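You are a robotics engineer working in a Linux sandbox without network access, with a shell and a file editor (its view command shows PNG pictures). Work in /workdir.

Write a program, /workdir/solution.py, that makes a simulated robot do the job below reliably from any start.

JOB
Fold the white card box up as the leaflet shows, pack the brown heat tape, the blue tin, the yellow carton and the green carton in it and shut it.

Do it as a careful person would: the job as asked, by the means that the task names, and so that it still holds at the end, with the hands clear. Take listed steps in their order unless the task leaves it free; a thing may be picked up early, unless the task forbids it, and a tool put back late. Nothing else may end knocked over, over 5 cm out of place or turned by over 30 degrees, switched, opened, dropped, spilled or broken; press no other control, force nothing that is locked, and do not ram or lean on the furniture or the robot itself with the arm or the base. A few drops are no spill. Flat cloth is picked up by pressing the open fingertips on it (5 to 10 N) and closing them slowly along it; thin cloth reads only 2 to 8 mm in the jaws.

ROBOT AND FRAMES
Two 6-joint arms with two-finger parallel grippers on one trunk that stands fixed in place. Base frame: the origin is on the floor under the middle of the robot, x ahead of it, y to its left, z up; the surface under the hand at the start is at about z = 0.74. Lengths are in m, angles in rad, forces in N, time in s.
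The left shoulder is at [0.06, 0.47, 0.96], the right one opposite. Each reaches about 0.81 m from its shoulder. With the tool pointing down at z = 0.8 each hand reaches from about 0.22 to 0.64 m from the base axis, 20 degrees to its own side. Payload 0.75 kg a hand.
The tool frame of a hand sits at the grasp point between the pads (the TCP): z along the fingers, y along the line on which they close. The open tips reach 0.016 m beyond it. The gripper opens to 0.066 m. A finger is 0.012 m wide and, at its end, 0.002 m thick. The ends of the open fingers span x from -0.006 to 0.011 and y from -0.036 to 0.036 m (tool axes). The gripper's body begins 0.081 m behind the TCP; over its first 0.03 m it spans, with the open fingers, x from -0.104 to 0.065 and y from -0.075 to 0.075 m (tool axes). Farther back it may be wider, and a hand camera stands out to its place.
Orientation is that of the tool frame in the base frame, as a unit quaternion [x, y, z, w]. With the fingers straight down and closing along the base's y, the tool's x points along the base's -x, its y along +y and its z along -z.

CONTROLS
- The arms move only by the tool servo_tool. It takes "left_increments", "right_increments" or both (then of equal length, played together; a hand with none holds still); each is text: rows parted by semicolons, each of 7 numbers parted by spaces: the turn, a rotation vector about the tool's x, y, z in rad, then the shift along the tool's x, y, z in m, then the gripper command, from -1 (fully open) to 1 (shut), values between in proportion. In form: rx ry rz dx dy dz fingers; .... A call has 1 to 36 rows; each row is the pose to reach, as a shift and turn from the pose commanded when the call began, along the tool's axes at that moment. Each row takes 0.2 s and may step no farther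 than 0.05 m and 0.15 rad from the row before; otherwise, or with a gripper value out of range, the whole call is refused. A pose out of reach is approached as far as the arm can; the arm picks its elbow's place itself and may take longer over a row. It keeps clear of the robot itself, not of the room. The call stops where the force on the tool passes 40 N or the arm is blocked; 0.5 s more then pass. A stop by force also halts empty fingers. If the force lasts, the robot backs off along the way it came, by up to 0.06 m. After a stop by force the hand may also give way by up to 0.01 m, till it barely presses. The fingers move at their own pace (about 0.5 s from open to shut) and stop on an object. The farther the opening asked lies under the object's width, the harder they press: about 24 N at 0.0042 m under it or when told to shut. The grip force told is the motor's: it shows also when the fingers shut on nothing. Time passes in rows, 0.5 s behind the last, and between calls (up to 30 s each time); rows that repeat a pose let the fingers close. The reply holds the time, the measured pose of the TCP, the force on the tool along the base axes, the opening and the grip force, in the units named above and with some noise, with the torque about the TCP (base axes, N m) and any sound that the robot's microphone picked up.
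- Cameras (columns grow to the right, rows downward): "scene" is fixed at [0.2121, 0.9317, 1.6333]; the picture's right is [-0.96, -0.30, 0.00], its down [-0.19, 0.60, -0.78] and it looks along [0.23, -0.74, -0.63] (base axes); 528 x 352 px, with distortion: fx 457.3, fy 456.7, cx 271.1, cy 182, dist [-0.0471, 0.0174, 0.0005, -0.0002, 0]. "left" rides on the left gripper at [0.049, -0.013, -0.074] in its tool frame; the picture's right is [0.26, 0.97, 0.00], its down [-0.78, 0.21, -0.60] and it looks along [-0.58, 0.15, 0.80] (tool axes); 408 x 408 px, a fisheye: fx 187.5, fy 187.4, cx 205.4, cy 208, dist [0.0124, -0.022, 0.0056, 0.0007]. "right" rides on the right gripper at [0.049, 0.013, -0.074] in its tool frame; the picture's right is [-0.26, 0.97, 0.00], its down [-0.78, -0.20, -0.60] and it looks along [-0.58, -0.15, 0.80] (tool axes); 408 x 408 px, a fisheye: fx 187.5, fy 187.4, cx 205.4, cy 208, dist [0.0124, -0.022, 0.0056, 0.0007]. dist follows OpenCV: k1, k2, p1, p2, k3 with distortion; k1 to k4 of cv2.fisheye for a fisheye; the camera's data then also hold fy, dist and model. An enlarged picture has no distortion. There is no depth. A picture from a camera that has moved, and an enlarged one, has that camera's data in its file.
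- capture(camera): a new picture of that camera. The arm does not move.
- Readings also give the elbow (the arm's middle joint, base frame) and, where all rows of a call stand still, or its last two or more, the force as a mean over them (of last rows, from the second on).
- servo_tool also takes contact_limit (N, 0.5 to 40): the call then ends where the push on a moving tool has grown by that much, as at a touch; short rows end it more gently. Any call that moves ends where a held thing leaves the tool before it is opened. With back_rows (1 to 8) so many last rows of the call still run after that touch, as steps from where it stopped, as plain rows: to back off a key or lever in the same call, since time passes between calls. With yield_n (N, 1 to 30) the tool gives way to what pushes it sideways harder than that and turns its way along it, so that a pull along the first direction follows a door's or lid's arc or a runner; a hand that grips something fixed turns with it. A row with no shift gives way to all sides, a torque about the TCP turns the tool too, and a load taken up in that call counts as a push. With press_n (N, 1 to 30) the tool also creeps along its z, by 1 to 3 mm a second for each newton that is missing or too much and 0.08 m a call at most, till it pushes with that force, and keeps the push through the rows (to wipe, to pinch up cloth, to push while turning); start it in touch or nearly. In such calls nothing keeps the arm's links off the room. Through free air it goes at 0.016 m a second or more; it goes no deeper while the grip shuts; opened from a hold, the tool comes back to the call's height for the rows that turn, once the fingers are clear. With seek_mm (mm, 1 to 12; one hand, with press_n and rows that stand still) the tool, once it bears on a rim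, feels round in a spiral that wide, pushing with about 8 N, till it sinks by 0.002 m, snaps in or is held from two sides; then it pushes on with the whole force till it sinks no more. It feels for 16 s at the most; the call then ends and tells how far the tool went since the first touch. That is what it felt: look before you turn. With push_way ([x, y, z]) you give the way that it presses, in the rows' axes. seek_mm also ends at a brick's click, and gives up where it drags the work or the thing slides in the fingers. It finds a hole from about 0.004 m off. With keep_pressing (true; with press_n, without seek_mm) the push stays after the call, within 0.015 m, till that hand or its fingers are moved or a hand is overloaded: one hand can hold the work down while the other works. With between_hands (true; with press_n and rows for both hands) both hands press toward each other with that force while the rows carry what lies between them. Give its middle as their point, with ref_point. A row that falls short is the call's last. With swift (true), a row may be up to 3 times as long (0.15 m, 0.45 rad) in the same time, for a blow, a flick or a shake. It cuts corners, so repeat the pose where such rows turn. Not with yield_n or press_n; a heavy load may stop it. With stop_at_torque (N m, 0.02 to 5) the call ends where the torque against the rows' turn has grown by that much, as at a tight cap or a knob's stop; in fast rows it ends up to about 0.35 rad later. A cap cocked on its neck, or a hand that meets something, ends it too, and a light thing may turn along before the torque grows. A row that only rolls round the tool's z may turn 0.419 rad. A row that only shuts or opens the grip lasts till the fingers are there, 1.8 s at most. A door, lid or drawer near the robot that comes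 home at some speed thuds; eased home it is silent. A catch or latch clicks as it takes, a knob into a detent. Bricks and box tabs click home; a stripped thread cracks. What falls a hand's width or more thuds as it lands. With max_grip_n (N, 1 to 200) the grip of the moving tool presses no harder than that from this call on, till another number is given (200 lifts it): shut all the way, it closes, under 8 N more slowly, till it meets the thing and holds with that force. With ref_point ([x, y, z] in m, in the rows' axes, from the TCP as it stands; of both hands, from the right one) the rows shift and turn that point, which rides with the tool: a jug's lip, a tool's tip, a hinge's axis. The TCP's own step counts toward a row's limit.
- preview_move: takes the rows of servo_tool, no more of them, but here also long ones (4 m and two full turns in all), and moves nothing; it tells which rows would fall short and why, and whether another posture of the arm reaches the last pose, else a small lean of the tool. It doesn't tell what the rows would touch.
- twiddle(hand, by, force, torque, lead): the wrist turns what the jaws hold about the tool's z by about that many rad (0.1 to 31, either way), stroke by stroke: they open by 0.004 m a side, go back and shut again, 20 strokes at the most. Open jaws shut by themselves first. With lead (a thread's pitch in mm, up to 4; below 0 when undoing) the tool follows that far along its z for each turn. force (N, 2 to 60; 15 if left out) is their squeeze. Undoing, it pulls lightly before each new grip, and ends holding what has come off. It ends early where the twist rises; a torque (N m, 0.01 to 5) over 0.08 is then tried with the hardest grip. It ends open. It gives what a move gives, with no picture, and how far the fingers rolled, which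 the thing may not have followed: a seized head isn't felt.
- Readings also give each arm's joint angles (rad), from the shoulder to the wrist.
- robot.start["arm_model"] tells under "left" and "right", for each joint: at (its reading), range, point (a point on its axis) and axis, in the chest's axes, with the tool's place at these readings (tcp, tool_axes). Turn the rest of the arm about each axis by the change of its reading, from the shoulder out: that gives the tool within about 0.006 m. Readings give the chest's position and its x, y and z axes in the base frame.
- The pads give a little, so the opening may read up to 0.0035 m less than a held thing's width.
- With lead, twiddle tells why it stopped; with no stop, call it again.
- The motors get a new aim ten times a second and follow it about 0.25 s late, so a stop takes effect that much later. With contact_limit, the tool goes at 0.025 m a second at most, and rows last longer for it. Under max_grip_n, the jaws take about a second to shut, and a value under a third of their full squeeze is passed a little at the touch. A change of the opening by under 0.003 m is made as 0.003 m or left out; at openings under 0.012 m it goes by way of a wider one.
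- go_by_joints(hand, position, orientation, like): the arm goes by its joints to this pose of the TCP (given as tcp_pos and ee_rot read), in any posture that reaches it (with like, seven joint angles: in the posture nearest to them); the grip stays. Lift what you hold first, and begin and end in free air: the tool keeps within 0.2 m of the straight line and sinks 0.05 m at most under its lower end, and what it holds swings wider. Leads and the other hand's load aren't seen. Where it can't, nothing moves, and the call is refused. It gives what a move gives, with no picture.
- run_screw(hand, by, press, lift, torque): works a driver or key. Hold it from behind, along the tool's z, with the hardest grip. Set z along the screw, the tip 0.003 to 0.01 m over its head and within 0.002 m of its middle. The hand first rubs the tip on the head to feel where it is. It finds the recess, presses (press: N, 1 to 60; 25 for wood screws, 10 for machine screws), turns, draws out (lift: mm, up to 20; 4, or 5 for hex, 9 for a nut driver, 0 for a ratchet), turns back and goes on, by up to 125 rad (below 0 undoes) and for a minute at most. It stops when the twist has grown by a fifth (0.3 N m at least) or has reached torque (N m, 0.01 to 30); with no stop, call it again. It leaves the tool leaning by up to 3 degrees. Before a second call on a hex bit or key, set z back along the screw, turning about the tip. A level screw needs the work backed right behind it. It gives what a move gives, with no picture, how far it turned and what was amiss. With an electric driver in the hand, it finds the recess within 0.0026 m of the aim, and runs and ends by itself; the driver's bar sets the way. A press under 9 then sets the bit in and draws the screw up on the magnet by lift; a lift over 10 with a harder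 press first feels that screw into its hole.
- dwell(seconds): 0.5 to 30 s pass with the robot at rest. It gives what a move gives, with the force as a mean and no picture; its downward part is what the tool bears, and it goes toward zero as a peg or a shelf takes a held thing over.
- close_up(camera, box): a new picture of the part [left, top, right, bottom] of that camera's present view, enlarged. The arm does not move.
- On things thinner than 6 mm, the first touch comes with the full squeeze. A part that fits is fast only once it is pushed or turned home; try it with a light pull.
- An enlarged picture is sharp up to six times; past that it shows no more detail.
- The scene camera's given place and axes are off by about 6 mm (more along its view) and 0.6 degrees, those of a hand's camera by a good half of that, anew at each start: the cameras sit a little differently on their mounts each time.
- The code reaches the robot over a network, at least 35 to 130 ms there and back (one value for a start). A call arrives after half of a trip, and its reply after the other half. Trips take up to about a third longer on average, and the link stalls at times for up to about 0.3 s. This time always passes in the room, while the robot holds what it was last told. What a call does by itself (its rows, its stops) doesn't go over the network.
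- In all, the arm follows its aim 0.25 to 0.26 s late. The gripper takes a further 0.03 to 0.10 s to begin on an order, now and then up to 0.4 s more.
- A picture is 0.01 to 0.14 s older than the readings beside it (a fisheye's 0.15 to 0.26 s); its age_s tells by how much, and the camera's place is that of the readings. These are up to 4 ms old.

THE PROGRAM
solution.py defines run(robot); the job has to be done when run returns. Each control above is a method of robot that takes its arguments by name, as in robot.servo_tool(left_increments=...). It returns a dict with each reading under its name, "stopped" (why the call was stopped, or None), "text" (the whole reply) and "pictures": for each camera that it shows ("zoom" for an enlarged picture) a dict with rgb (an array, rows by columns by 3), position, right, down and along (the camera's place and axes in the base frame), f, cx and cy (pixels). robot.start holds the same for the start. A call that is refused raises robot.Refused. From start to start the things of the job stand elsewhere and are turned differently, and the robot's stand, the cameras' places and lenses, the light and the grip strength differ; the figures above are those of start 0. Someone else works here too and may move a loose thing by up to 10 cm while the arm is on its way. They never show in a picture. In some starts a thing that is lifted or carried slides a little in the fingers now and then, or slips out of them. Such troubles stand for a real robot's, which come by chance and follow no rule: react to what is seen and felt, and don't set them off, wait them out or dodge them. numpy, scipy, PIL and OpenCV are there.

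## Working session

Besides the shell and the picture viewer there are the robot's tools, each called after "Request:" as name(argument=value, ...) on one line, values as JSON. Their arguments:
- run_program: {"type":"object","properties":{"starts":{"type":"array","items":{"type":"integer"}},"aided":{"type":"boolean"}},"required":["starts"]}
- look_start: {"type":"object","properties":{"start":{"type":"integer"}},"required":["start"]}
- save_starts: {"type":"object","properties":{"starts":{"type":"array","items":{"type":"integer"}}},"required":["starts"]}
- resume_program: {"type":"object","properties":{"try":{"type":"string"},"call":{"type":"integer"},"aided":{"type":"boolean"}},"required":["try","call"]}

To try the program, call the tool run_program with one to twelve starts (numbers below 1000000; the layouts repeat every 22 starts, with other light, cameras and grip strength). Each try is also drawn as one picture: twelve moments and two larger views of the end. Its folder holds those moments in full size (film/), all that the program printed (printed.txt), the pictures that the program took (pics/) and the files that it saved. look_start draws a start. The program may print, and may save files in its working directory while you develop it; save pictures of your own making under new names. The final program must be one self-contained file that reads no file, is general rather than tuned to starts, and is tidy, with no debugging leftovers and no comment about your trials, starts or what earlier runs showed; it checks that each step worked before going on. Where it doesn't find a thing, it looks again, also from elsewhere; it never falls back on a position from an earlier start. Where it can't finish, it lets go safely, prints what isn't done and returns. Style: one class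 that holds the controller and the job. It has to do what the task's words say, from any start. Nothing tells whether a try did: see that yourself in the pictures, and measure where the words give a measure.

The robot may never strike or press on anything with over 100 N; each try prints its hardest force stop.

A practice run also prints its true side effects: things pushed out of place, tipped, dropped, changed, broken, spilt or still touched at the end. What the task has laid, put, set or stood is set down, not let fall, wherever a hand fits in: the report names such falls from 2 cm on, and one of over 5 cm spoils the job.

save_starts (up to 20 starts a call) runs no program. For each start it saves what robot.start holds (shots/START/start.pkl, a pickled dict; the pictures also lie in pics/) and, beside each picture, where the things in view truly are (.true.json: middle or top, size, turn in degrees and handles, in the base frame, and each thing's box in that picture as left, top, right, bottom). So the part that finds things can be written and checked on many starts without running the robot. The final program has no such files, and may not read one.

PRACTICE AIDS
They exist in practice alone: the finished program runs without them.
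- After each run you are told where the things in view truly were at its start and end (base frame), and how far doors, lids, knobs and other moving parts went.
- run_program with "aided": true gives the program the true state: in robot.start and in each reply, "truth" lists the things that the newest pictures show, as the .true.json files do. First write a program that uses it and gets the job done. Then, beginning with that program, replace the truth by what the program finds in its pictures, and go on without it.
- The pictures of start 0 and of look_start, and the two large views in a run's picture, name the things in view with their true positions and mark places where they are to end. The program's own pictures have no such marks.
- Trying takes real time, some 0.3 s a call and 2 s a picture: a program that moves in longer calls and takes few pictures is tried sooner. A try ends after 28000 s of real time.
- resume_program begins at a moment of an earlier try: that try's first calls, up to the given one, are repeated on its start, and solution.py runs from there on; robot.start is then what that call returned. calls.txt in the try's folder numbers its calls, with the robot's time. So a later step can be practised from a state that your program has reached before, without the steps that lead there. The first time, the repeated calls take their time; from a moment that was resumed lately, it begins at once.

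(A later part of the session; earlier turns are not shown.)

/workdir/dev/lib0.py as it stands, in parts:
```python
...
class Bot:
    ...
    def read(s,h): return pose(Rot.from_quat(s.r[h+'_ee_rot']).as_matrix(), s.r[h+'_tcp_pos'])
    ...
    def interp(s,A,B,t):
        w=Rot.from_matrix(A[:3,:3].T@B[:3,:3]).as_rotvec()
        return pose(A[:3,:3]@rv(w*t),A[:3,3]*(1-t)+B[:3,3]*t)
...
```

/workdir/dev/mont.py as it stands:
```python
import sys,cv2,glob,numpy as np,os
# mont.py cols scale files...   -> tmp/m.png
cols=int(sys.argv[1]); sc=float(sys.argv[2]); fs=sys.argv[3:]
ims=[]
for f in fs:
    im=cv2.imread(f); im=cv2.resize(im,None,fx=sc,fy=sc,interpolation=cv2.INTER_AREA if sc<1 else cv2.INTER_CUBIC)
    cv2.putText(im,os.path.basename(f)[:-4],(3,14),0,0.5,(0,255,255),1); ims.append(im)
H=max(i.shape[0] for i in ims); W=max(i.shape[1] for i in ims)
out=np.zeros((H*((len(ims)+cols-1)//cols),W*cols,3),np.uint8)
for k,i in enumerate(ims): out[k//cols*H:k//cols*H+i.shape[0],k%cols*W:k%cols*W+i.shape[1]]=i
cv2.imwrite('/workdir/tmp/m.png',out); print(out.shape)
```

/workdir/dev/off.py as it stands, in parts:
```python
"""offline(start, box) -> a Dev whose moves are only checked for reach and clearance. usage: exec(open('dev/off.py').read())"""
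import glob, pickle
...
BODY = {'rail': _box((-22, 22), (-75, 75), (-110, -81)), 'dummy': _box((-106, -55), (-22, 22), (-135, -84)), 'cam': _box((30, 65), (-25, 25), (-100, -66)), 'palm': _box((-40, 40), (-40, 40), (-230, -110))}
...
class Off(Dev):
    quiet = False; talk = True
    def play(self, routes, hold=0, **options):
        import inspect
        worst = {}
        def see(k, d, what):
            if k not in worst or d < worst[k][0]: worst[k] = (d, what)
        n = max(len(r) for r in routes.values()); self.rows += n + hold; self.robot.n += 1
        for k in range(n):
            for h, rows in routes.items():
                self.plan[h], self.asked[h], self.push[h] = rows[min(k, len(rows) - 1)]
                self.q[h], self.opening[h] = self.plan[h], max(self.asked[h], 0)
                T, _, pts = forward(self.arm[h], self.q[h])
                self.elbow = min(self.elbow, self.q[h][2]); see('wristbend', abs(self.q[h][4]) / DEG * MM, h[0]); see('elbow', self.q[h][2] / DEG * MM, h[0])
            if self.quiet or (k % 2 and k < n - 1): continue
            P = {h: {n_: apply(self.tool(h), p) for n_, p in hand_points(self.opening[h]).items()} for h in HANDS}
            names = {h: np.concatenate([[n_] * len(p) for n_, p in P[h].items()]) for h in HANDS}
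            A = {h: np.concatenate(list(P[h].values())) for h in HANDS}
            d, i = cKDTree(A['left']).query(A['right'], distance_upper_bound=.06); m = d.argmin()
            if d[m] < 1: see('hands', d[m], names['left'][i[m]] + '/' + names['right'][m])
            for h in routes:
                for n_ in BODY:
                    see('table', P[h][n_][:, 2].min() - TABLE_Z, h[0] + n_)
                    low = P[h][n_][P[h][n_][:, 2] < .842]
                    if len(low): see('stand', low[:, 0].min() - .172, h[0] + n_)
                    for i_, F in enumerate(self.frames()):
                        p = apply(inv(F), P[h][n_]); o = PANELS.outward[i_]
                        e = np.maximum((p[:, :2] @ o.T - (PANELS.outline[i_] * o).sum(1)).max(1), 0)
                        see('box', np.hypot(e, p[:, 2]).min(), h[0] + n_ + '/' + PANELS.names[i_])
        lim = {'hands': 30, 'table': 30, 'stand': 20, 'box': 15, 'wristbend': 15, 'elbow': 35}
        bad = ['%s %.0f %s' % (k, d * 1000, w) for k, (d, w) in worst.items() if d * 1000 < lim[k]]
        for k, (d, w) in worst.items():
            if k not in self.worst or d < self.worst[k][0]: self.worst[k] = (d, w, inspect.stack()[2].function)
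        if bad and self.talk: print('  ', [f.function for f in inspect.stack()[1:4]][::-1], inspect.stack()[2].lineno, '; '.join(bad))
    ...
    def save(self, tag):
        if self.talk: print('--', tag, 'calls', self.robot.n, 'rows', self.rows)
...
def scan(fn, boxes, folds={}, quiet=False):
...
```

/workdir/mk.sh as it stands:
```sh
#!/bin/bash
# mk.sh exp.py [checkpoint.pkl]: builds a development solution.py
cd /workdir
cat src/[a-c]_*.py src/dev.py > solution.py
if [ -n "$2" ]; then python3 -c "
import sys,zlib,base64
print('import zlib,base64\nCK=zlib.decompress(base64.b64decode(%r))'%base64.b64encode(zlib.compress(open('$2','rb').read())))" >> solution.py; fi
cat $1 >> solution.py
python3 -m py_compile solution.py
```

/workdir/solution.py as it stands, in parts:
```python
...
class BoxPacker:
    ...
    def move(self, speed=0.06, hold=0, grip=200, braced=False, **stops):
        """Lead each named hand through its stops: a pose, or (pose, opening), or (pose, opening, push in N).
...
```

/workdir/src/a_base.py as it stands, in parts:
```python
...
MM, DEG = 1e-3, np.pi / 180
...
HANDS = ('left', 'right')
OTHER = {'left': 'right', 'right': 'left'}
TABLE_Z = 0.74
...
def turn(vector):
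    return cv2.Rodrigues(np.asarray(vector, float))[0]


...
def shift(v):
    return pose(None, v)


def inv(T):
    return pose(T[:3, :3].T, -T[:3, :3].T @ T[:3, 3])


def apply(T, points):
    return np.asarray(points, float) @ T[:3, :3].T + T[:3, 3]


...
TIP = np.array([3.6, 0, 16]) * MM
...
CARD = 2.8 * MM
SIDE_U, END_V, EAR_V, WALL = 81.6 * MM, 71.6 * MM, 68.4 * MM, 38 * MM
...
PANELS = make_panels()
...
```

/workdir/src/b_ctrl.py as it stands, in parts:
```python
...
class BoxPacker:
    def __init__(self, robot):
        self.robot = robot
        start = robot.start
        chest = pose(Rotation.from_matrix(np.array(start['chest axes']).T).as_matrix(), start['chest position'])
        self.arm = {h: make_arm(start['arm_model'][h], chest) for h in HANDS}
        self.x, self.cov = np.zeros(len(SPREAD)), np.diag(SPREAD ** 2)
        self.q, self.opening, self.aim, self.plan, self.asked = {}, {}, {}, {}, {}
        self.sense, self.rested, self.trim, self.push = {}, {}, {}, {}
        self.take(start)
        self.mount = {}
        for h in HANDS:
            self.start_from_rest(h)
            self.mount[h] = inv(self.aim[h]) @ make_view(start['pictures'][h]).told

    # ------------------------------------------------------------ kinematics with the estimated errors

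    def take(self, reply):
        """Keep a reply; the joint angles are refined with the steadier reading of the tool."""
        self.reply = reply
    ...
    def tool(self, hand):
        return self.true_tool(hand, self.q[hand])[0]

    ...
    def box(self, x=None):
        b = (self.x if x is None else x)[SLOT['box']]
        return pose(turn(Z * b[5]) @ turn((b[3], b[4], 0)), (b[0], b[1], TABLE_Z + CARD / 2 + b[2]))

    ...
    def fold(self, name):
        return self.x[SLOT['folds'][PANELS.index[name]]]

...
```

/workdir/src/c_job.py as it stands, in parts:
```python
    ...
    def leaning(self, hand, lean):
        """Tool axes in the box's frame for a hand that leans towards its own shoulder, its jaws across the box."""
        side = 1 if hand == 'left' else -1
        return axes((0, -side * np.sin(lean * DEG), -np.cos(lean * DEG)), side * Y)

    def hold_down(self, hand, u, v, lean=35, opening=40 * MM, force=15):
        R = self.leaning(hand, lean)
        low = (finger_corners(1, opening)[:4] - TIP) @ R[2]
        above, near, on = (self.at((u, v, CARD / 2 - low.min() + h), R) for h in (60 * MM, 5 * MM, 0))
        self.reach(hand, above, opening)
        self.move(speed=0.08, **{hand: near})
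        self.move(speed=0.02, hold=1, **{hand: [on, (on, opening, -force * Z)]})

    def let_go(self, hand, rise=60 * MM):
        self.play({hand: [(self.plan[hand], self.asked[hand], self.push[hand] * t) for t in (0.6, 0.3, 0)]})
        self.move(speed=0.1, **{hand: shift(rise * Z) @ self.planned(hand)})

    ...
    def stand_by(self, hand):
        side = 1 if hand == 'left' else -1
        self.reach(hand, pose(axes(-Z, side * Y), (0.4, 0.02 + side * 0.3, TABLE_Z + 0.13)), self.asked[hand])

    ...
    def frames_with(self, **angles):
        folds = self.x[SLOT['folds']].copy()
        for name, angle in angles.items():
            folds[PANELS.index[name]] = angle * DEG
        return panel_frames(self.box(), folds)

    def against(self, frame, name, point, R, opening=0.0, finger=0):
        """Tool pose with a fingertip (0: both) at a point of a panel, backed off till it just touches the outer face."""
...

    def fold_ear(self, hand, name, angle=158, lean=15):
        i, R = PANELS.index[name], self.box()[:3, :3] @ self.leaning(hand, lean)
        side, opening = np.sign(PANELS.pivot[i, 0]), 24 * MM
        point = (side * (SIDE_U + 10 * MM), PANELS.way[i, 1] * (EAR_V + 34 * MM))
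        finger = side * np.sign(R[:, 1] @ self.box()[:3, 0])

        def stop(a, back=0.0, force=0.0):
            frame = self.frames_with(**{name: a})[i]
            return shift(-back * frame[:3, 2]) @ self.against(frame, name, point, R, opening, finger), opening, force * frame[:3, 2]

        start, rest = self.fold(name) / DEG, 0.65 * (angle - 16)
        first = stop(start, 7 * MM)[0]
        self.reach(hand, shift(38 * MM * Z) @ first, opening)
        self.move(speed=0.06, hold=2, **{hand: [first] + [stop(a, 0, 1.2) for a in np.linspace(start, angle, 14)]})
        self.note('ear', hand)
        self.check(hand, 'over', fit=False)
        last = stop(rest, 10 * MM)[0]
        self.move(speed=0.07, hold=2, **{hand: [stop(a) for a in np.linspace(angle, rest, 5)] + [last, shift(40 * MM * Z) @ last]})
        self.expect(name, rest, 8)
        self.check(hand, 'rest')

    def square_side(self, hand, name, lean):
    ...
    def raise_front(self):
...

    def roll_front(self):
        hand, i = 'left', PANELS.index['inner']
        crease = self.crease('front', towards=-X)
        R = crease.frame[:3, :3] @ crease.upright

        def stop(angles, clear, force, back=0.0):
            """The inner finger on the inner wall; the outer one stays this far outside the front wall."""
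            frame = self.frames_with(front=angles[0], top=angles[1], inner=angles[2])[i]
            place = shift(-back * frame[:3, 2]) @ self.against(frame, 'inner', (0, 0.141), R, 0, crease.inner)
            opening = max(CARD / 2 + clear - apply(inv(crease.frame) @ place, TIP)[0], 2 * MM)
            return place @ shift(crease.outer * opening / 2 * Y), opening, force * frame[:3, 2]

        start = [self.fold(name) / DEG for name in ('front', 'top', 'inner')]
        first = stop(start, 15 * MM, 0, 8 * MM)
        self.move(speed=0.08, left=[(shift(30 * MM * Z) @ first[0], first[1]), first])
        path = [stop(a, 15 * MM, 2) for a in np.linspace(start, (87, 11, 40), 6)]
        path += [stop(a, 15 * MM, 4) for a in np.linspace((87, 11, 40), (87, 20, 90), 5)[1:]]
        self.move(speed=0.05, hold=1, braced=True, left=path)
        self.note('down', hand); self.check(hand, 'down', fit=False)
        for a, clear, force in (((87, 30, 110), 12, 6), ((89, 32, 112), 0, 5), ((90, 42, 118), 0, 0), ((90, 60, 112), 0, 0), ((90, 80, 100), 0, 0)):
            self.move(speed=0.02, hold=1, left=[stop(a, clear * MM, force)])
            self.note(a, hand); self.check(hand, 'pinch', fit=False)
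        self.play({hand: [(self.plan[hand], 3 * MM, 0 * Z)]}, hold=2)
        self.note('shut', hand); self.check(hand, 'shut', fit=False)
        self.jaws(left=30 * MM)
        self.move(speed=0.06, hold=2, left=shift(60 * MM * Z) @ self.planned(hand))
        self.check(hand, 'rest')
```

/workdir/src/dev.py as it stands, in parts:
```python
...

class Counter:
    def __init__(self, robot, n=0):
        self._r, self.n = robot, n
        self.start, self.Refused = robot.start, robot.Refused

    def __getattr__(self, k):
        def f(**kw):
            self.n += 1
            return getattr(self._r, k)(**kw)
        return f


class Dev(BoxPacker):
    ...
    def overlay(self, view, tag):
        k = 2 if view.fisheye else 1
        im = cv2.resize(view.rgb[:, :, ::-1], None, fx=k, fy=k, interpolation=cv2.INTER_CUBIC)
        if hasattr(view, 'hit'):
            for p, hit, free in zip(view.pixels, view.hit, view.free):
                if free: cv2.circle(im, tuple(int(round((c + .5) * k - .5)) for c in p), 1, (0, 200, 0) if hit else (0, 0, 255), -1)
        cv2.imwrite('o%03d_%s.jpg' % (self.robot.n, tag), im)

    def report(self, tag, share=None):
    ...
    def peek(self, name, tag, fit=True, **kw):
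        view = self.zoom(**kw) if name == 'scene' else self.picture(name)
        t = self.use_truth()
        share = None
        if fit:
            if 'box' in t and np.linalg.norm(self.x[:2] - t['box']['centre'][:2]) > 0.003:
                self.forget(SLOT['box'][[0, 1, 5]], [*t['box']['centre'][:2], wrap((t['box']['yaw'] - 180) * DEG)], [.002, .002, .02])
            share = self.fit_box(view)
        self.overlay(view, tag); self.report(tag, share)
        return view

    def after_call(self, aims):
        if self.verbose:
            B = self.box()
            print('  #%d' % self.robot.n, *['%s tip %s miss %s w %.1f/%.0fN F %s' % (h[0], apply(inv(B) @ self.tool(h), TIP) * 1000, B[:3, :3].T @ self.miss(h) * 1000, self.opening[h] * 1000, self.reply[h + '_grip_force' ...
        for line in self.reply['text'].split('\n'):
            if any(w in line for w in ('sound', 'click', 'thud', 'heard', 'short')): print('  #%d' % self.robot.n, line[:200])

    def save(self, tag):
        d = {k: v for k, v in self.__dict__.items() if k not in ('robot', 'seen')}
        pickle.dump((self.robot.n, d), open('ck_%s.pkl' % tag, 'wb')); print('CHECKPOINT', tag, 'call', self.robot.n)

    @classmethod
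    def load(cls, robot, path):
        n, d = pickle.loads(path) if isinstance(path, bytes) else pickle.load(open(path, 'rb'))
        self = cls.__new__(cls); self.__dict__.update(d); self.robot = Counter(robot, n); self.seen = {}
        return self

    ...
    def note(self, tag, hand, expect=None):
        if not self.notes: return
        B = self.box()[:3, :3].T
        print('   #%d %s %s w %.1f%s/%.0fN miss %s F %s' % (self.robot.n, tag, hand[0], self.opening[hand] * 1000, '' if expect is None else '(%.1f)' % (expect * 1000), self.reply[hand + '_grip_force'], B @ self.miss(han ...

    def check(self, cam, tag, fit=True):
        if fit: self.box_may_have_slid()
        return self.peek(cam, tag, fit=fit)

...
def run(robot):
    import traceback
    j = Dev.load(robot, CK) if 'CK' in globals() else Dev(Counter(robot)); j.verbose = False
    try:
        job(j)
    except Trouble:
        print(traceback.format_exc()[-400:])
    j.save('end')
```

View /workdir/tmp/m.png

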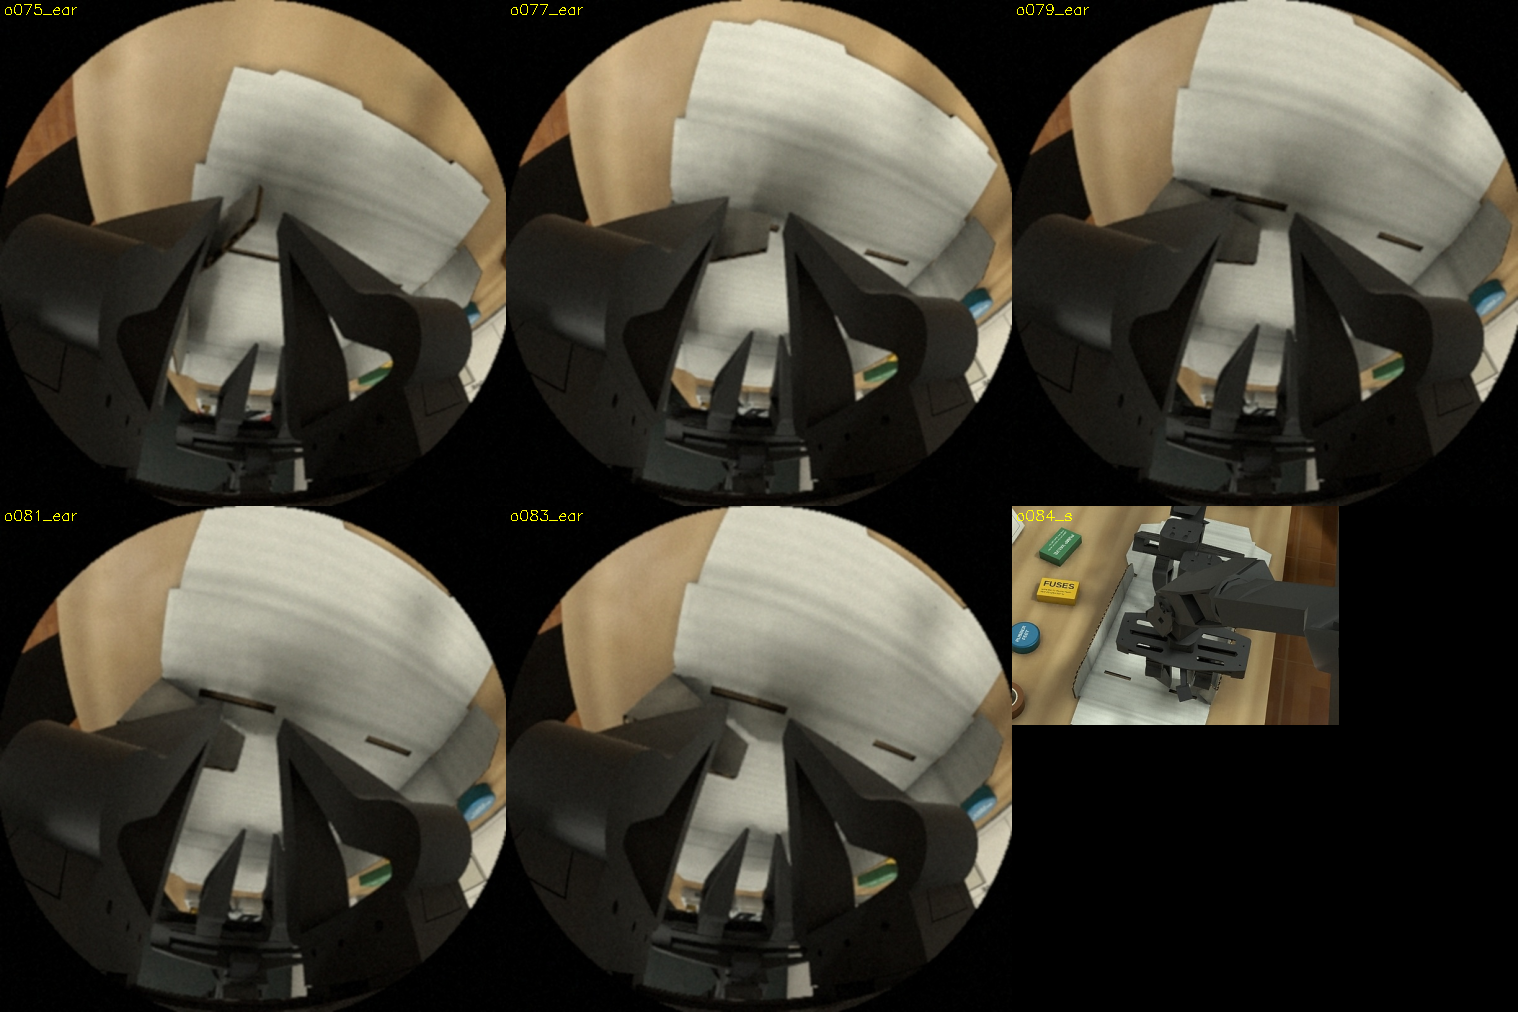

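```bash
cd /workdir; python3 - <<'EOF'
import re
s=open('dev/off.py').read()
s=s.replace("""            d, i = cKDTree(A['left']).query(A['right'], distance_upper_bound=.06); m = d.argmin()
            if d[m] < 1: see('hands', d[m], names['left'][i[m]] + '/' + names['right'][m])
""","""            for h in HANDS:
                p = apply(inv(self.tool(h)), A[OTHER[h]])
                for n_, b in BODY.items():
                    e = np.maximum(b.min(0) - p, p - b.max(0)); d = np.where(e.max(1) < 0, e.max(1), np.linalg.norm(np.maximum(e, 0), axis=1))
                    see('hands', d.min(), h[0] + n_ + '/' + names[OTHER[h]][d.argmin()])
            d, i = cKDTree(A['left'][names['left'] >= 'f'][:0].tolist() + np.r_[P['left']['f+1'], P['left']['f-1']].tolist()).query(np.r_[P['right']['f+1'], P['right']['f-1']], distance_upper_bound=.04)
            if d.min() < 1: see('hands', d.min(), 'fingers')
""")
s=s.replace("cKDTree(A['left'][names['left'] >= 'f'][:0].tolist() + np.r_[P['left']['f+1'], P['left']['f-1']].tolist())","cKDTree(np.r_[P['left']['f+1'], P['left']['f-1']])")
open('dev/off.py','w').write(s)
EOF
cat > tmp/t.py <<'EOF'
exec(open('dev/off.py').read())
for du in (0,.035):
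  for hand, end, v in (('right', 'back', .045), ('left', 'front', -.045)):
    for s in '+-':
        def f(j):
            j.stand_by(hand)
            j.hold_down(OTHER[hand], du if s=='-' else -du, v, lean=36 if hand == 'left' else 25, force=10, opening=.025)
            j.fold_ear(hand, end + ' ear' + s, lean=18 if s == '+' else 10)
        print(du, end, s, end=' '); scan(f, [(.388,.052,-4)], {'side+':82,'side-':82})
EOF
python3 tmp/t.py
```

```text
0 back + (0.388, 0.052, -4) ok hands -7 rdummy/dummy@fold_ear
0 back - (0.388, 0.052, -4) ok hands -8 ldummy/dummy@fold_ear
0 front + (0.388, 0.052, -4) ok hands 0 ldummy/dummy@fold_ear
0 front - (0.388, 0.052, -4) ok hands -8 ldummy/dummy@fold_ear
0.035 back + (0.388, 0.052, -4) ok hands 28 rdummy/dummy@fold_ear
0.035 back - (0.388, 0.052, -4) ok hands 22 ldummy/palm@fold_ear
0.035 front + (0.388, 0.052, -4) ok wristbend 23 r@hold_down; hands 28 ldummy/dummy@fold_ear
0.035 front - (0.388, 0.052, -4) ok hands 27 rdummy/dummy@fold_ear
```

```bash
cd /workdir; python3 - <<'EOF'
s=open('src/c_job.py').read()
i=s.index("    def roll_front(self):")
s=s[:i]+'''    def astride(self, shape, lean, clear=0.0, back=0.0, reach=27 * MM):
        """The left hand over the front wall: one fingertip on the inner wall, the other this far off the outer one."""
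        crease = self.crease('front', towards=-X)
        frames = self.frames_with(front=shape[0], top=shape[1], inner=shape[2])
        R = crease.frame[:3, :3] @ turn(Y * lean * DEG) @ crease.upright
        inner, front = frames[PANELS.index['inner']], frames[PANELS.index['front']]
        place = shift(-back * inner[:3, 2]) @ self.against(inner, 'inner', (0, 0.1164 + reach), R, 0, crease.inner)
        across = crease.outer * R[:, 1]
        opening = (apply(inv(front) @ place, TIP)[2] + CARD / 2 + clear) / -(across @ front[:3, 2])
        return shift(across * opening / 2) @ place, opening, inner[:3, 2]
'''
open('src/c_job.py','w').write(s)
EOF
cat > exp/e18.py <<'EOF'
def ears(j):
    j.notes = False
    for hand, end, v in (('right', 'back', .045), ('left', 'front', -.045)):
        j.stand_by(hand)
        for s in '+-':
            j.hold_down(OTHER[hand], .035 if s == '-' else -.035, v, lean=36 if hand == 'left' else 25, force=10, opening=.025)
            j.fold_ear(hand, end + ' ear' + s, lean=18 if s == '+' else 10)
            if hand == 'left': j.square_side(hand, 'side' + s, lean=18 if s == '+' else 10)
            j.stand_by(hand)
            j.let_go(OTHER[hand])
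    j.save('ears')
def job(j):
    ears(j)
    j.stand_by('right')
    j.raise_front(); j.save('raised'); j.notes = True
EOF
cat > tmp/t.py <<'EOF'
exec(open('dev/off.py').read()); exec(open('exp/e18.py').read())
scan(ears, [(.388,.052,-4)], {'side+':82,'side-':82})
EOF
python3 tmp/t.py; ./mk.sh exp/e18.py runs/034_start7/ck_sides.pkl
```

```text
(0.388, 0.052, -4) ok wristbend 23 r@hold_down; hands 22 ldummy/palm@fold_ear
```

Request:
resume_program(try="034_start7", call=66, aided=true)

```text
start 7: the program ran to its end; ended at 281 s after 73 calls; force stops 0; side effects: spares box is still touched; picture: runs/037_start7/film.png
truly, at the start (base frame, m): white card box middle [0.401, 0.051, 0.741], turned 175.0 degrees; brown heat tape middle [0.572, 0.182, 0.748], turned -19.0 degrees; white card box inside top [0.401, 0.05, 0.743], turned 175.0 degrees; blue tin middle [0.584, 0.081, 0.748], turned -91.0 degrees; yellow carton middle [0.565, -0.011, 0.748], turned -175.0 degrees; green carton middle [0.591, -0.101, 0.748], turned 74.0 degrees; white card box right lid wing middle [0.295, -0.119, 0.741], turned to 0.0 degrees (shut 90.0, open 0.0); white card box lid middle [0.386, -0.124, 0.741], turned to 0.0 degrees (shut 90.0, open 0.0); white card box lid flap middle [0.379, -0.205, 0.741], turned to 0.0 degrees (shut 90.0, open 0.0); white card box right back ear middle [0.293, -0.03, 0.741], turned to 0.0 degrees (shut 90.0, open 0.0); white card box back wall middle [0.393, -0.039, 0.741], turned to -0.0 degrees (shut 90.0, open 0.0); brass thumb nut middle [0.325, -0.313, 0.773], turned -90.0 degrees; white card box right front ear middle [0.309, 0.151, 0.741], turned to 0.0 degrees (shut 90.0, open 0.0); white card box left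 lid wing middle [0.476, -0.135, 0.741], turned to 0.0 degrees (shut 90.0, open 0.0); white card box wall top middle [0.411, 0.164, 0.741], turned to 0.0 degrees (shut 90.0, open 0.0); white card box front wall middle [0.409, 0.142, 0.741], turned to -0.0 degrees (shut 90.0, open 0.0)
truly, at the end (base frame, m): white card box middle [0.396, 0.035, 0.741], turned 166.0 degrees; brown heat tape middle [0.572, 0.182, 0.748], turned -19.0 degrees; white card box inside top [0.395, 0.033, 0.743], turned 166.0 degrees; blue tin middle [0.584, 0.081, 0.748], turned -91.0 degrees; yellow carton middle [0.565, -0.011, 0.748], turned -175.0 degrees; green carton middle [0.591, -0.101, 0.748], turned 74.0 degrees; white card box back wall middle [0.373, -0.053, 0.741], turned to 0.2 degrees (shut 90.0, open 0.0); white card box inner wall middle [0.423, 0.143, 0.79], turned to 8.5 degrees (shut 90.0, open 0.0); white card box right back ear middle [0.313, -0.025, 0.763], turned to 62.4 degrees (shut 90.0, open 0.0); white card box wall top middle [0.42, 0.132, 0.771], turned to 7.6 degrees (shut 90.0, open 0.0); white card box left back ear middle [0.446, -0.062, 0.765], turned to 53.3 degrees (shut 90.0, open 0.0); white card box front wall middle [0.417, 0.117, 0.755], turned to 44.6 degrees (shut 90.0, open 0.0); white card box right side middle [0.314, 0.055, 0.76], turned to 80.8 degrees (shut 90.0, open 0.0); white card box left front ear middle [0.482, 0.093, 0.767], turned to 65.5 degrees (shut 90.0, open 0.0); white card box right front ear middle [0.353, 0.118, 0.764], turned to 83.9 degrees (shut 90.0, open 0.0); white card box left side middle [0.482, 0.013, 0.759], turned to 67.4 degrees (shut 90.0, open 0.0)
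truly, parts that move: white card box right lid wing turns from 90 (shut) to 0 (open) degrees: 0 at the start, 0 to 0 on the way, 0 at the end; white card box lid turns from 90 (shut) to 0 (open) degrees: 0 at the start, -0.3 to 0 on the way, -0.2 at the end; white card box lid flap turns from 90 (shut) to 0 (open) degrees: 0 at the start, 0 to 0 on the way, 0 at the end; white card box right back ear turns from 90 (shut) to 0 (open) degrees: 0 at the start, -1 to 164.7 on the way, 62.4 at the end; white card box back wall turns from 90 (shut) to 0 (open) degrees: -0 at the start, -0 to 0.3 on the way, 0.2 at the end; white card box right front ear turns from 90 (shut) to 0 (open) degrees: 0 at the start, -1 to 159.1 on the way, 83.9 at the end; white card box left lid wing turns from 90 (shut) to 0 (open) degrees: 0 at the start, 0 to 0 on the way, 0 at the end; white card box wall top turns from 90 (shut) to 0 (open) degrees: 0 at the start, 0 to 21.8 on the way, 7.6 at the end
#73 over 388 52 -4 | side+ 79 | back ear+ 159
#75 rest 388 52 -4 fit 0.70 | side+ 76 | back ear+ 84
#84 over 388 52 -4 | side- 79 | back ear- 165
#86 rest 388 52 -4 fit 0.77 | side- 76 | back ear- 87
#96 over 388 52 -4 (T 397 39 -15 tilt 0) | side+ 92 | side- 80 | front ear+ 79 | back ear- 46
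#98 rest 398 40 -14 fit 0.78 | side+ 84 | front ear+ 40
#101 pushed 398 40 -14 | side+ 93
#103 squared 397 40 -14 fit 0.68 | side+ 84
#112 over 397 40 -14 | side+ 86 | front ear- 159 | back ear+ 30 | back ear- 62
#114 rest 395 40 -14 fit 0.79 | side- 76 | front ear- 84
#117 pushed 395 40 -14 | side- 92
#119 squared 395 39 -14 fit 0.72 | side- 82
CHECKPOINT ears call 122
#130 levered 394 34 -14 fit 0.86 | top 5 | inner 6 | side+ 82
#137 over 394 34 -14 | front 91 | top 19 | inner 19 | side+ 65 | front ear+ 97 | front ear- 96 | back ear+ 53
#139 rest 395 33 -14 fit 0.67 | front 45 | top 8 | inner 8 | side+ 67 | front ear+ 66 | front ear- 84
CHECKPOINT raised call 139
CHECKPOINT end call 139
```

```bash
cd /workdir; python3 - <<'EOF'
s=open('dev/off.py').read()
s=s.replace("""        lim = {'hands': 30, 'table': 30, 'stand': 20, 'box': 15, 'wristbend': 15""","""                for i_, F in enumerate(self.frames()):
                    if abs(F[2, 2]) > .98 and F[2, 3] < TABLE_Z + .01 or PANELS.names[i_] in self.working: continue
                    p = apply(inv(F), np.r_[P[h]['f+1'], P[h]['f-1']]); o = PANELS.outward[i_]
                    e = np.maximum((p[:, :2] @ o.T - (PANELS.outline[i_] * o).sum(1)).max(1), 0)
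                    see('F:' + PANELS.names[i_], np.hypot(e, p[:, 2]).min() - CARD / 2, h[0])
        lim = {'hands': 30, 'table': 30, 'stand': 20, 'box': 15, 'wristbend': 15""")
s=s.replace("lim[k]","lim.get(k, 5)").replace("quiet = False; talk = True","quiet = False; talk = True; working = ()")
open('dev/off.py','w').write(s)
s=open('src/c_job.py').read()
a=s.index("    def fold_ear("); b=s.index("        start, rest = self.fold(name)")
s=s[:a]+'''    def fold_ear(self, hand, name, angle=160, lean=26):
        i, axes_ = PANELS.index[name], self.box()[:3, :3]
        side, opening = np.sign(PANELS.pivot[i, 0]), 24 * MM
        point = (side * (SIDE_U + 10 * MM), PANELS.way[i, 1] * (EAR_V + 34 * MM))
        finger = side * np.sign(self.leaning(hand, lean)[0, 1])

        def stop(a, back=0.0, force=0.0):
            frame = self.frames_with(**{name: a})[i]
            R = axes_ @ turn(Y * side * np.interp(a, (0, 120), (6, -8)) * DEG) @ self.leaning(hand, lean)
            return shift(-back * frame[:3, 2]) @ self.against(frame, name, point, R, opening, finger), opening, force * frame[:3, 2]

'''+s[b:]
open('src/c_job.py','w').write(s)
EOF
cat > exp/e18.py <<'EOF'
def ears(j):
    j.notes = False
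    for hand, end, v in (('right', 'back', .092), ('left', 'front', -.092)):
        j.stand_by(hand)
        j.hold_down(OTHER[hand], 0, v, lean=26, force=14, opening=.06)
        for s in '+-':
            j.working = [end + ' ear' + s]
            j.fold_ear(hand, end + ' ear' + s)
        if hand == 'left':
            for s in '-+':
                j.working = ['side' + s]; j.square_side(hand, 'side' + s, lean=18 if s == '+' else 10)
        j.working = []
        j.let_go(OTHER[hand])
    j.save('ears')
def job(j):
    ears(j)
    j.stand_by('right')
    j.raise_front(); j.save('raised'); j.notes = True
EOF
cat > tmp/t.py <<'EOF'
exec(open('dev/off.py').read()); exec(open('exp/e18.py').read())
scan(ears, [(.388,.052,-4),(.37,.06,0),(.40,.06,-8),(.38,.1,-10),(.38,.02,5)], {'side+':82,'side-':82})
EOF
python3 tmp/t.py; ./mk.sh exp/e18.py runs/034_start7/ck_sides.pkl
```

```text
(0.388, 0.052, -4) ok wristbend 15 r@fold_ear; hands 3 ldummy/dummy@reach
(0.37, 0.06, 0) ok wristbend 14 l@fold_ear; hands 3 ldummy/dummy@reach
(0.4, 0.06, -8) ok wristbend 15 r@fold_ear; hands 4 ldummy/dummy@reach
(0.38, 0.1, -10) ok wristbend 18 r@fold_ear; hands 4 ldummy/dummy@reach; stand 18 rrail@fold_ear
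(0.38, 0.02, 5) ok wristbend 10 l@fold_ear; hands 3 rdummy/dummy@reach
```

```bash
cd /workdir; sed -i 's/def fold_ear(self, hand, name, angle=160, lean=26)/def fold_ear(self, hand, name, angle=160, lean=21)/; s/np.interp(a, (0, 120), (6, -8))/np.interp(a, (0, 120), (6, -2))/; s/(0.4, 0.02 + side \* 0.3, TABLE_Z + 0.13)/(0.38, 0.04 + side * 0.37, TABLE_Z + 0.15)/' src/c_job.py; python3 tmp/t.py; ./mk.sh exp/e18.py runs/034_start7/ck_sides.pkl
```

```text
(0.388, 0.052, -4) ok wristbend 18 l@fold_ear; hands 3 ldummy/dummy@reach
(0.37, 0.06, 0) ok wristbend 13 l@fold_ear; hands 3 ldummy/dummy@reach
(0.4, 0.06, -8) ok wristbend 22 l@fold_ear; hands 4 ldummy/dummy@reach
(0.38, 0.1, -10) ok wristbend 21 l@fold_ear; hands 4 ldummy/dummy@reach
(0.38, 0.02, 5) ok wristbend 13 l@fold_ear; hands 3 rdummy/dummy@reach
```

Request:
resume_program(try="034_start7", call=66, aided=true)

```text
start 7: the program ran to its end; ended at 258 s after 59 calls; force stops 0; side effects: spares box is still touched; picture: runs/038_start7/film.png
truly, at the start (base frame, m): white card box middle [0.401, 0.051, 0.741], turned 175.0 degrees; brown heat tape middle [0.572, 0.182, 0.748], turned -19.0 degrees; white card box inside top [0.401, 0.05, 0.743], turned 175.0 degrees; blue tin middle [0.584, 0.081, 0.748], turned -91.0 degrees; yellow carton middle [0.565, -0.011, 0.748], turned -175.0 degrees; green carton middle [0.591, -0.101, 0.748], turned 74.0 degrees; white card box right lid wing middle [0.295, -0.119, 0.741], turned to 0.0 degrees (shut 90.0, open 0.0); white card box lid middle [0.386, -0.124, 0.741], turned to 0.0 degrees (shut 90.0, open 0.0); white card box lid flap middle [0.379, -0.205, 0.741], turned to 0.0 degrees (shut 90.0, open 0.0); white card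 box right back ear middle [0.293, -0.03, 0.741], turned to 0.0 degrees (shut 90.0, open 0.0); white card box back wall middle [0.393, -0.039, 0.741], turned to -0.0 degrees (shut 90.0, open 0.0); brass thumb nut middle [0.325, -0.313, 0.773], turned -90.0 degrees; white card box right front ear middle [0.309, 0.151, 0.741], turned to 0.0 degrees (shut 90.0, open 0.0); white card box left lid wing middle [0.476, -0.135, 0.741], turned to 0.0 degrees (shut 90.0, open 0.0); white card box wall top middle [0.411, 0.164, 0.741], turned to 0.0 degrees (shut 90.0, open 0.0); white card box front wall middle [0.409, 0.142, 0.741], turned to -0.0 degrees (shut 90.0, open 0.0)
truly, at the end (base frame, m): white card box middle [0.368, 0.054, 0.741], turned -176.0 degrees; brown heat tape middle [0.572, 0.182, 0.748], turned -19.0 degrees; white card box inside top [0.368, 0.052, 0.743], turned -176.0 degrees; blue tin middle [0.584, 0.081, 0.748], turned -91.0 degrees; yellow carton middle [0.565, -0.011, 0.748], turned -175.0 degrees; green carton middle [0.591, -0.101, 0.748], turned 74.0 degrees; white card box back wall middle [0.375, -0.037, 0.742], turned to 0.4 degrees (shut 90.0, open 0.0); white card box right back ear middle [0.31, -0.02, 0.763], turned to 86.9 degrees (shut 90.0, open 0.0); white card box left back ear middle [0.435, -0.012, 0.762], turned to 83.2 degrees (shut 90.0, open 0.0); white card box inner wall middle [0.359, 0.184, 0.756], turned to 12.7 degrees (shut 90.0, open 0.0); white card box right side middle [0.284, 0.048, 0.76], turned to 81.6 degrees (shut 90.0, open 0.0); white card box wall top middle [0.36, 0.166, 0.743], turned to 25.3 degrees (shut 90.0, open 0.0); white card box left side middle [0.451, 0.06, 0.761], turned to 83.7 degrees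 (shut 90.0, open 0.0); white card box front wall middle [0.361, 0.144, 0.742], turned to 0.4 degrees (shut 90.0, open 0.0); white card box right front ear middle [0.302, 0.119, 0.764], turned to 86.2 degrees (shut 90.0, open 0.0); white card box left front ear middle [0.444, 0.151, 0.76], turned to 1.3 degrees (shut 90.0, open 0.0)
truly, parts that move: white card box right lid wing turns from 90 (shut) to 0 (open) degrees: 0 at the start, 0 to 0.1 on the way, 0.1 at the end; white card box lid turns from 90 (shut) to 0 (open) degrees: 0 at the start, 0 to 0.6 on the way, 0.1 at the end; white card box lid flap turns from 90 (shut) to 0 (open) degrees: 0 at the start, 0 to 0 on the way, 0 at the end; white card box right back ear turns from 90 (shut) to 0 (open) degrees: 0 at the start, -1 to 164 on the way, 86.9 at the end; white card box back wall turns from 90 (shut) to 0 (open) degrees: -0 at the start, -0.4 to 0.8 on the way, 0.4 at the end; white card box right front ear turns from 90 (shut) to 0 (open) degrees: 0 at the start, -1 to 164.2 on the way, 86.2 at the end; white card box left lid wing turns from 90 (shut) to 0 (open) degrees: 0 at the start, 0 to 0.1 on the way, 0.1 at the end; white card box wall top turns from 90 (shut) to 0 (open) degrees: 0 at the start, 0 to 25.3 on the way, 25.3 at the end
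#73 over 388 52 -4 | side+ 75 | back ear+ 158
#75 rest 388 52 -4 fit 0.67 | back ear+ 83
#78 over 388 52 -4 | side- 75 | back ear- 164
#80 rest 388 52 -4 fit 0.75 | side- 74 | back ear- 87
#89 over 388 52 -4 | side+ 93 | front ear+ 1
#91 rest 365 59 5 fit 0.77 | side+ 84
#94 over 365 59 5 | front ear- 164
#96 rest 365 59 5 fit 0.84 | front ear- 86
#99 pushed 365 59 5 (T 365 58 5 tilt 1) | side- 92
#101 squared 365 57 5 fit 0.66 | side- 82
#104 pushed 365 57 5 (T 365 58 5 tilt 1) | side+ 93 | side- ~83
#106 squared 364 58 5 fit 0.79 | side+ 84 | side- 82
CHECKPOINT ears call 108
#116 levered 367 55 4 fit 0.77 | top 2 | inner 11
#123 over 367 55 4 | top 25 | inner 13
#125 rest 367 53 4 fit 0.74
CHECKPOINT raised call 125
CHECKPOINT end call 125
```

```bash
cd /workdir/runs/038_start7; python3 ../../dev/mont.py 2 0.6 o080_rest.jpg o089_over.jpg; ls film; sed -n 80,91p calls.txt | tr '\n' ';'
```

```text
(490, 980, 3)
00_136s.png
01_143s.png
02_152s.png
03_162s.png
04_172s.png
05_182s.png
06_192s.png
07_204s.png
08_216s.png
09_232s.png
10_245s.png
11_258s.png
80 165.2 s capture;81 166.6 s servo_tool;82 167.8 s servo_tool;83 170.3 s servo_tool;84 171.8 s servo_tool;85 173.2 s servo_tool;86 174.6 s servo_tool;87 177.5 s servo_tool;88 182.2 s servo_tool;89 182.3 s capture;90 185.3 s servo_tool;91 185.4 s capture;
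```

View /workdir/tmp/m.png

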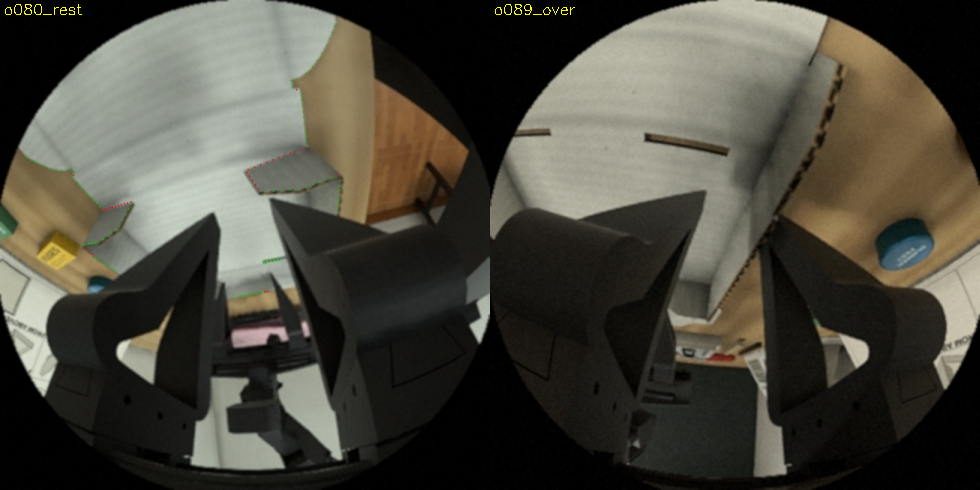

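View /workdir/runs/038_start7/film.png

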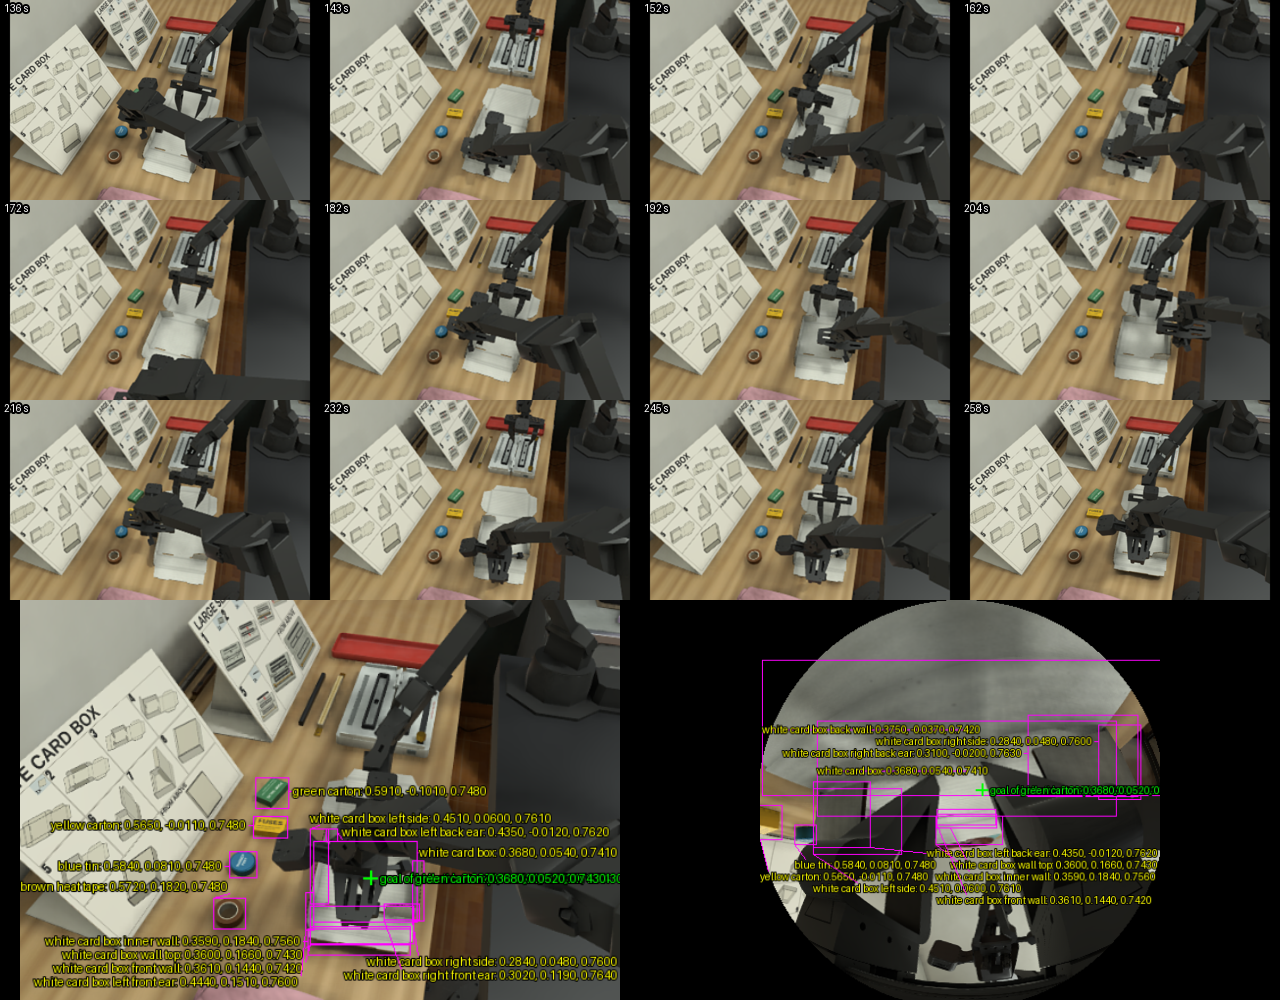

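```bash
cd /workdir; python3 - <<'EOF'
s=open('src/dev.py').read()
s=s.replace("""    def save(self, tag):
        d = {k: v for k, v in self.__dict__.items() if k not in ('robot', 'seen')}
        pickle.dump((self.robot.n, d), open('ck_%s.pkl' % tag, 'wb')); print('CHECKPOINT', tag, 'call', self.robot.n)
""","""    def snap(self):
        d = {k: v for k, v in self.__dict__.items() if k not in ('robot', 'seen', 'notes', 'reply', 'scene_view')}
        d['reply'] = {k: v for k, v in self.reply.items() if k != 'pictures'}
        d['scene_view'] = SimpleNamespace(**{k: v for k, v in vars(self.scene_view).items() if k not in ('rgb', 'card')})
        SNAPS[self.robot.n] = pickle.dumps((self.robot.n, d))

    def save(self, tag):
        self.snap(); print('CHECKPOINT', tag, 'call', self.robot.n)
        pickle.dump(SNAPS, open('snaps.pkl', 'wb'))
""")
s=s.replace("class Counter:","SNAPS = {}\n\n\nclass Counter:")
s=s.replace("""        self.overlay(view, tag); self.report(tag, share)
""","""        self.overlay(view, tag); self.report(tag, share); self.snap()
""")
s=s.replace("""    def after_call(self, aims):
        if self.verbose:""","""    def after_call(self, aims):
        if hasattr(self, 'scene_view'): self.snap()
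        if self.verbose:""")
s=s.replace("j.verbose = False\n","j.verbose = False; j.notes = True\n")
open('src/dev.py','w').write(s)
open('mk.sh','w').write('''#!/bin/bash
# mk.sh exp.py [checkpoint.pkl | run_number call]: builds a development solution.py
cd /workdir
cat src/[a-c]_*.py src/dev.py > solution.py
if [ -n "$2" ]; then python3 -c "
import sys,zlib,base64,pickle,glob
d=pickle.load(open(glob.glob('runs/$2_*/snaps.pkl')[0],'rb'))[int('$3')] if '$3' else open('$2','rb').read()
print('import zlib,base64\\nCK=zlib.decompress(base64.b64decode(%r))'%base64.b64encode(zlib.compress(d)))" >> solution.py; fi
cat $1 >> solution.py
python3 -m py_compile solution.py
''')
s=open('src/c_job.py').read()
s=s.replace("""        point = (side * (SIDE_U + 10 * MM), PANELS.way[i, 1] * (EAR_V + 34 * MM))
        finger = side * np.sign(self.leaning""","""        finger = side * np.sign(self.leaning""")
s=s.replace("""            R = axes_ @ turn(Y * side""","""            point = (side * (SIDE_U + np.interp(a, (0, 90), (7, 17)) * MM), PANELS.way[i, 1] * (EAR_V + 34 * MM))
            R = axes_ @ turn(Y * side""")
s=s.replace("""        self.move(speed=0.06, hold=2, **{hand: [first] + [stop(a, 0, 1.2) for a in np.linspace(start, angle, 14)]})
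""","""        if getattr(self, 'steps', 0):
            self.move(speed=0.06, hold=2, **{hand: [first]}); self.note('first', hand); self.check(hand, 'first', fit=False)
            for part in np.array_split(np.linspace(start, angle, 14), 7):
                x = self.x.copy()
                self.move(speed=0.06, hold=2, **{hand: [stop(a, 0, 1.2) for a in part]}); self.note('%.0f' % part[-1], hand); self.check(hand, 'ear', fit=False); self.x = x
        else: self.move(speed=0.06, hold=2, **{hand: [first] + [stop(a, 0, 1.2) for a in np.linspace(start, angle, 14)]})
""")
open('src/c_job.py','w').write(s)
EOF
sed -i "s/            j.working = \[end + ' ear' + s\]/            j.working = [end + ' ear' + s]; j.steps = j.notes = end + s == 'front+'/" exp/e18.py; ./mk.sh exp/e18.py runs/034_start7/ck_sides.pkl
```

```text
(no output)
```

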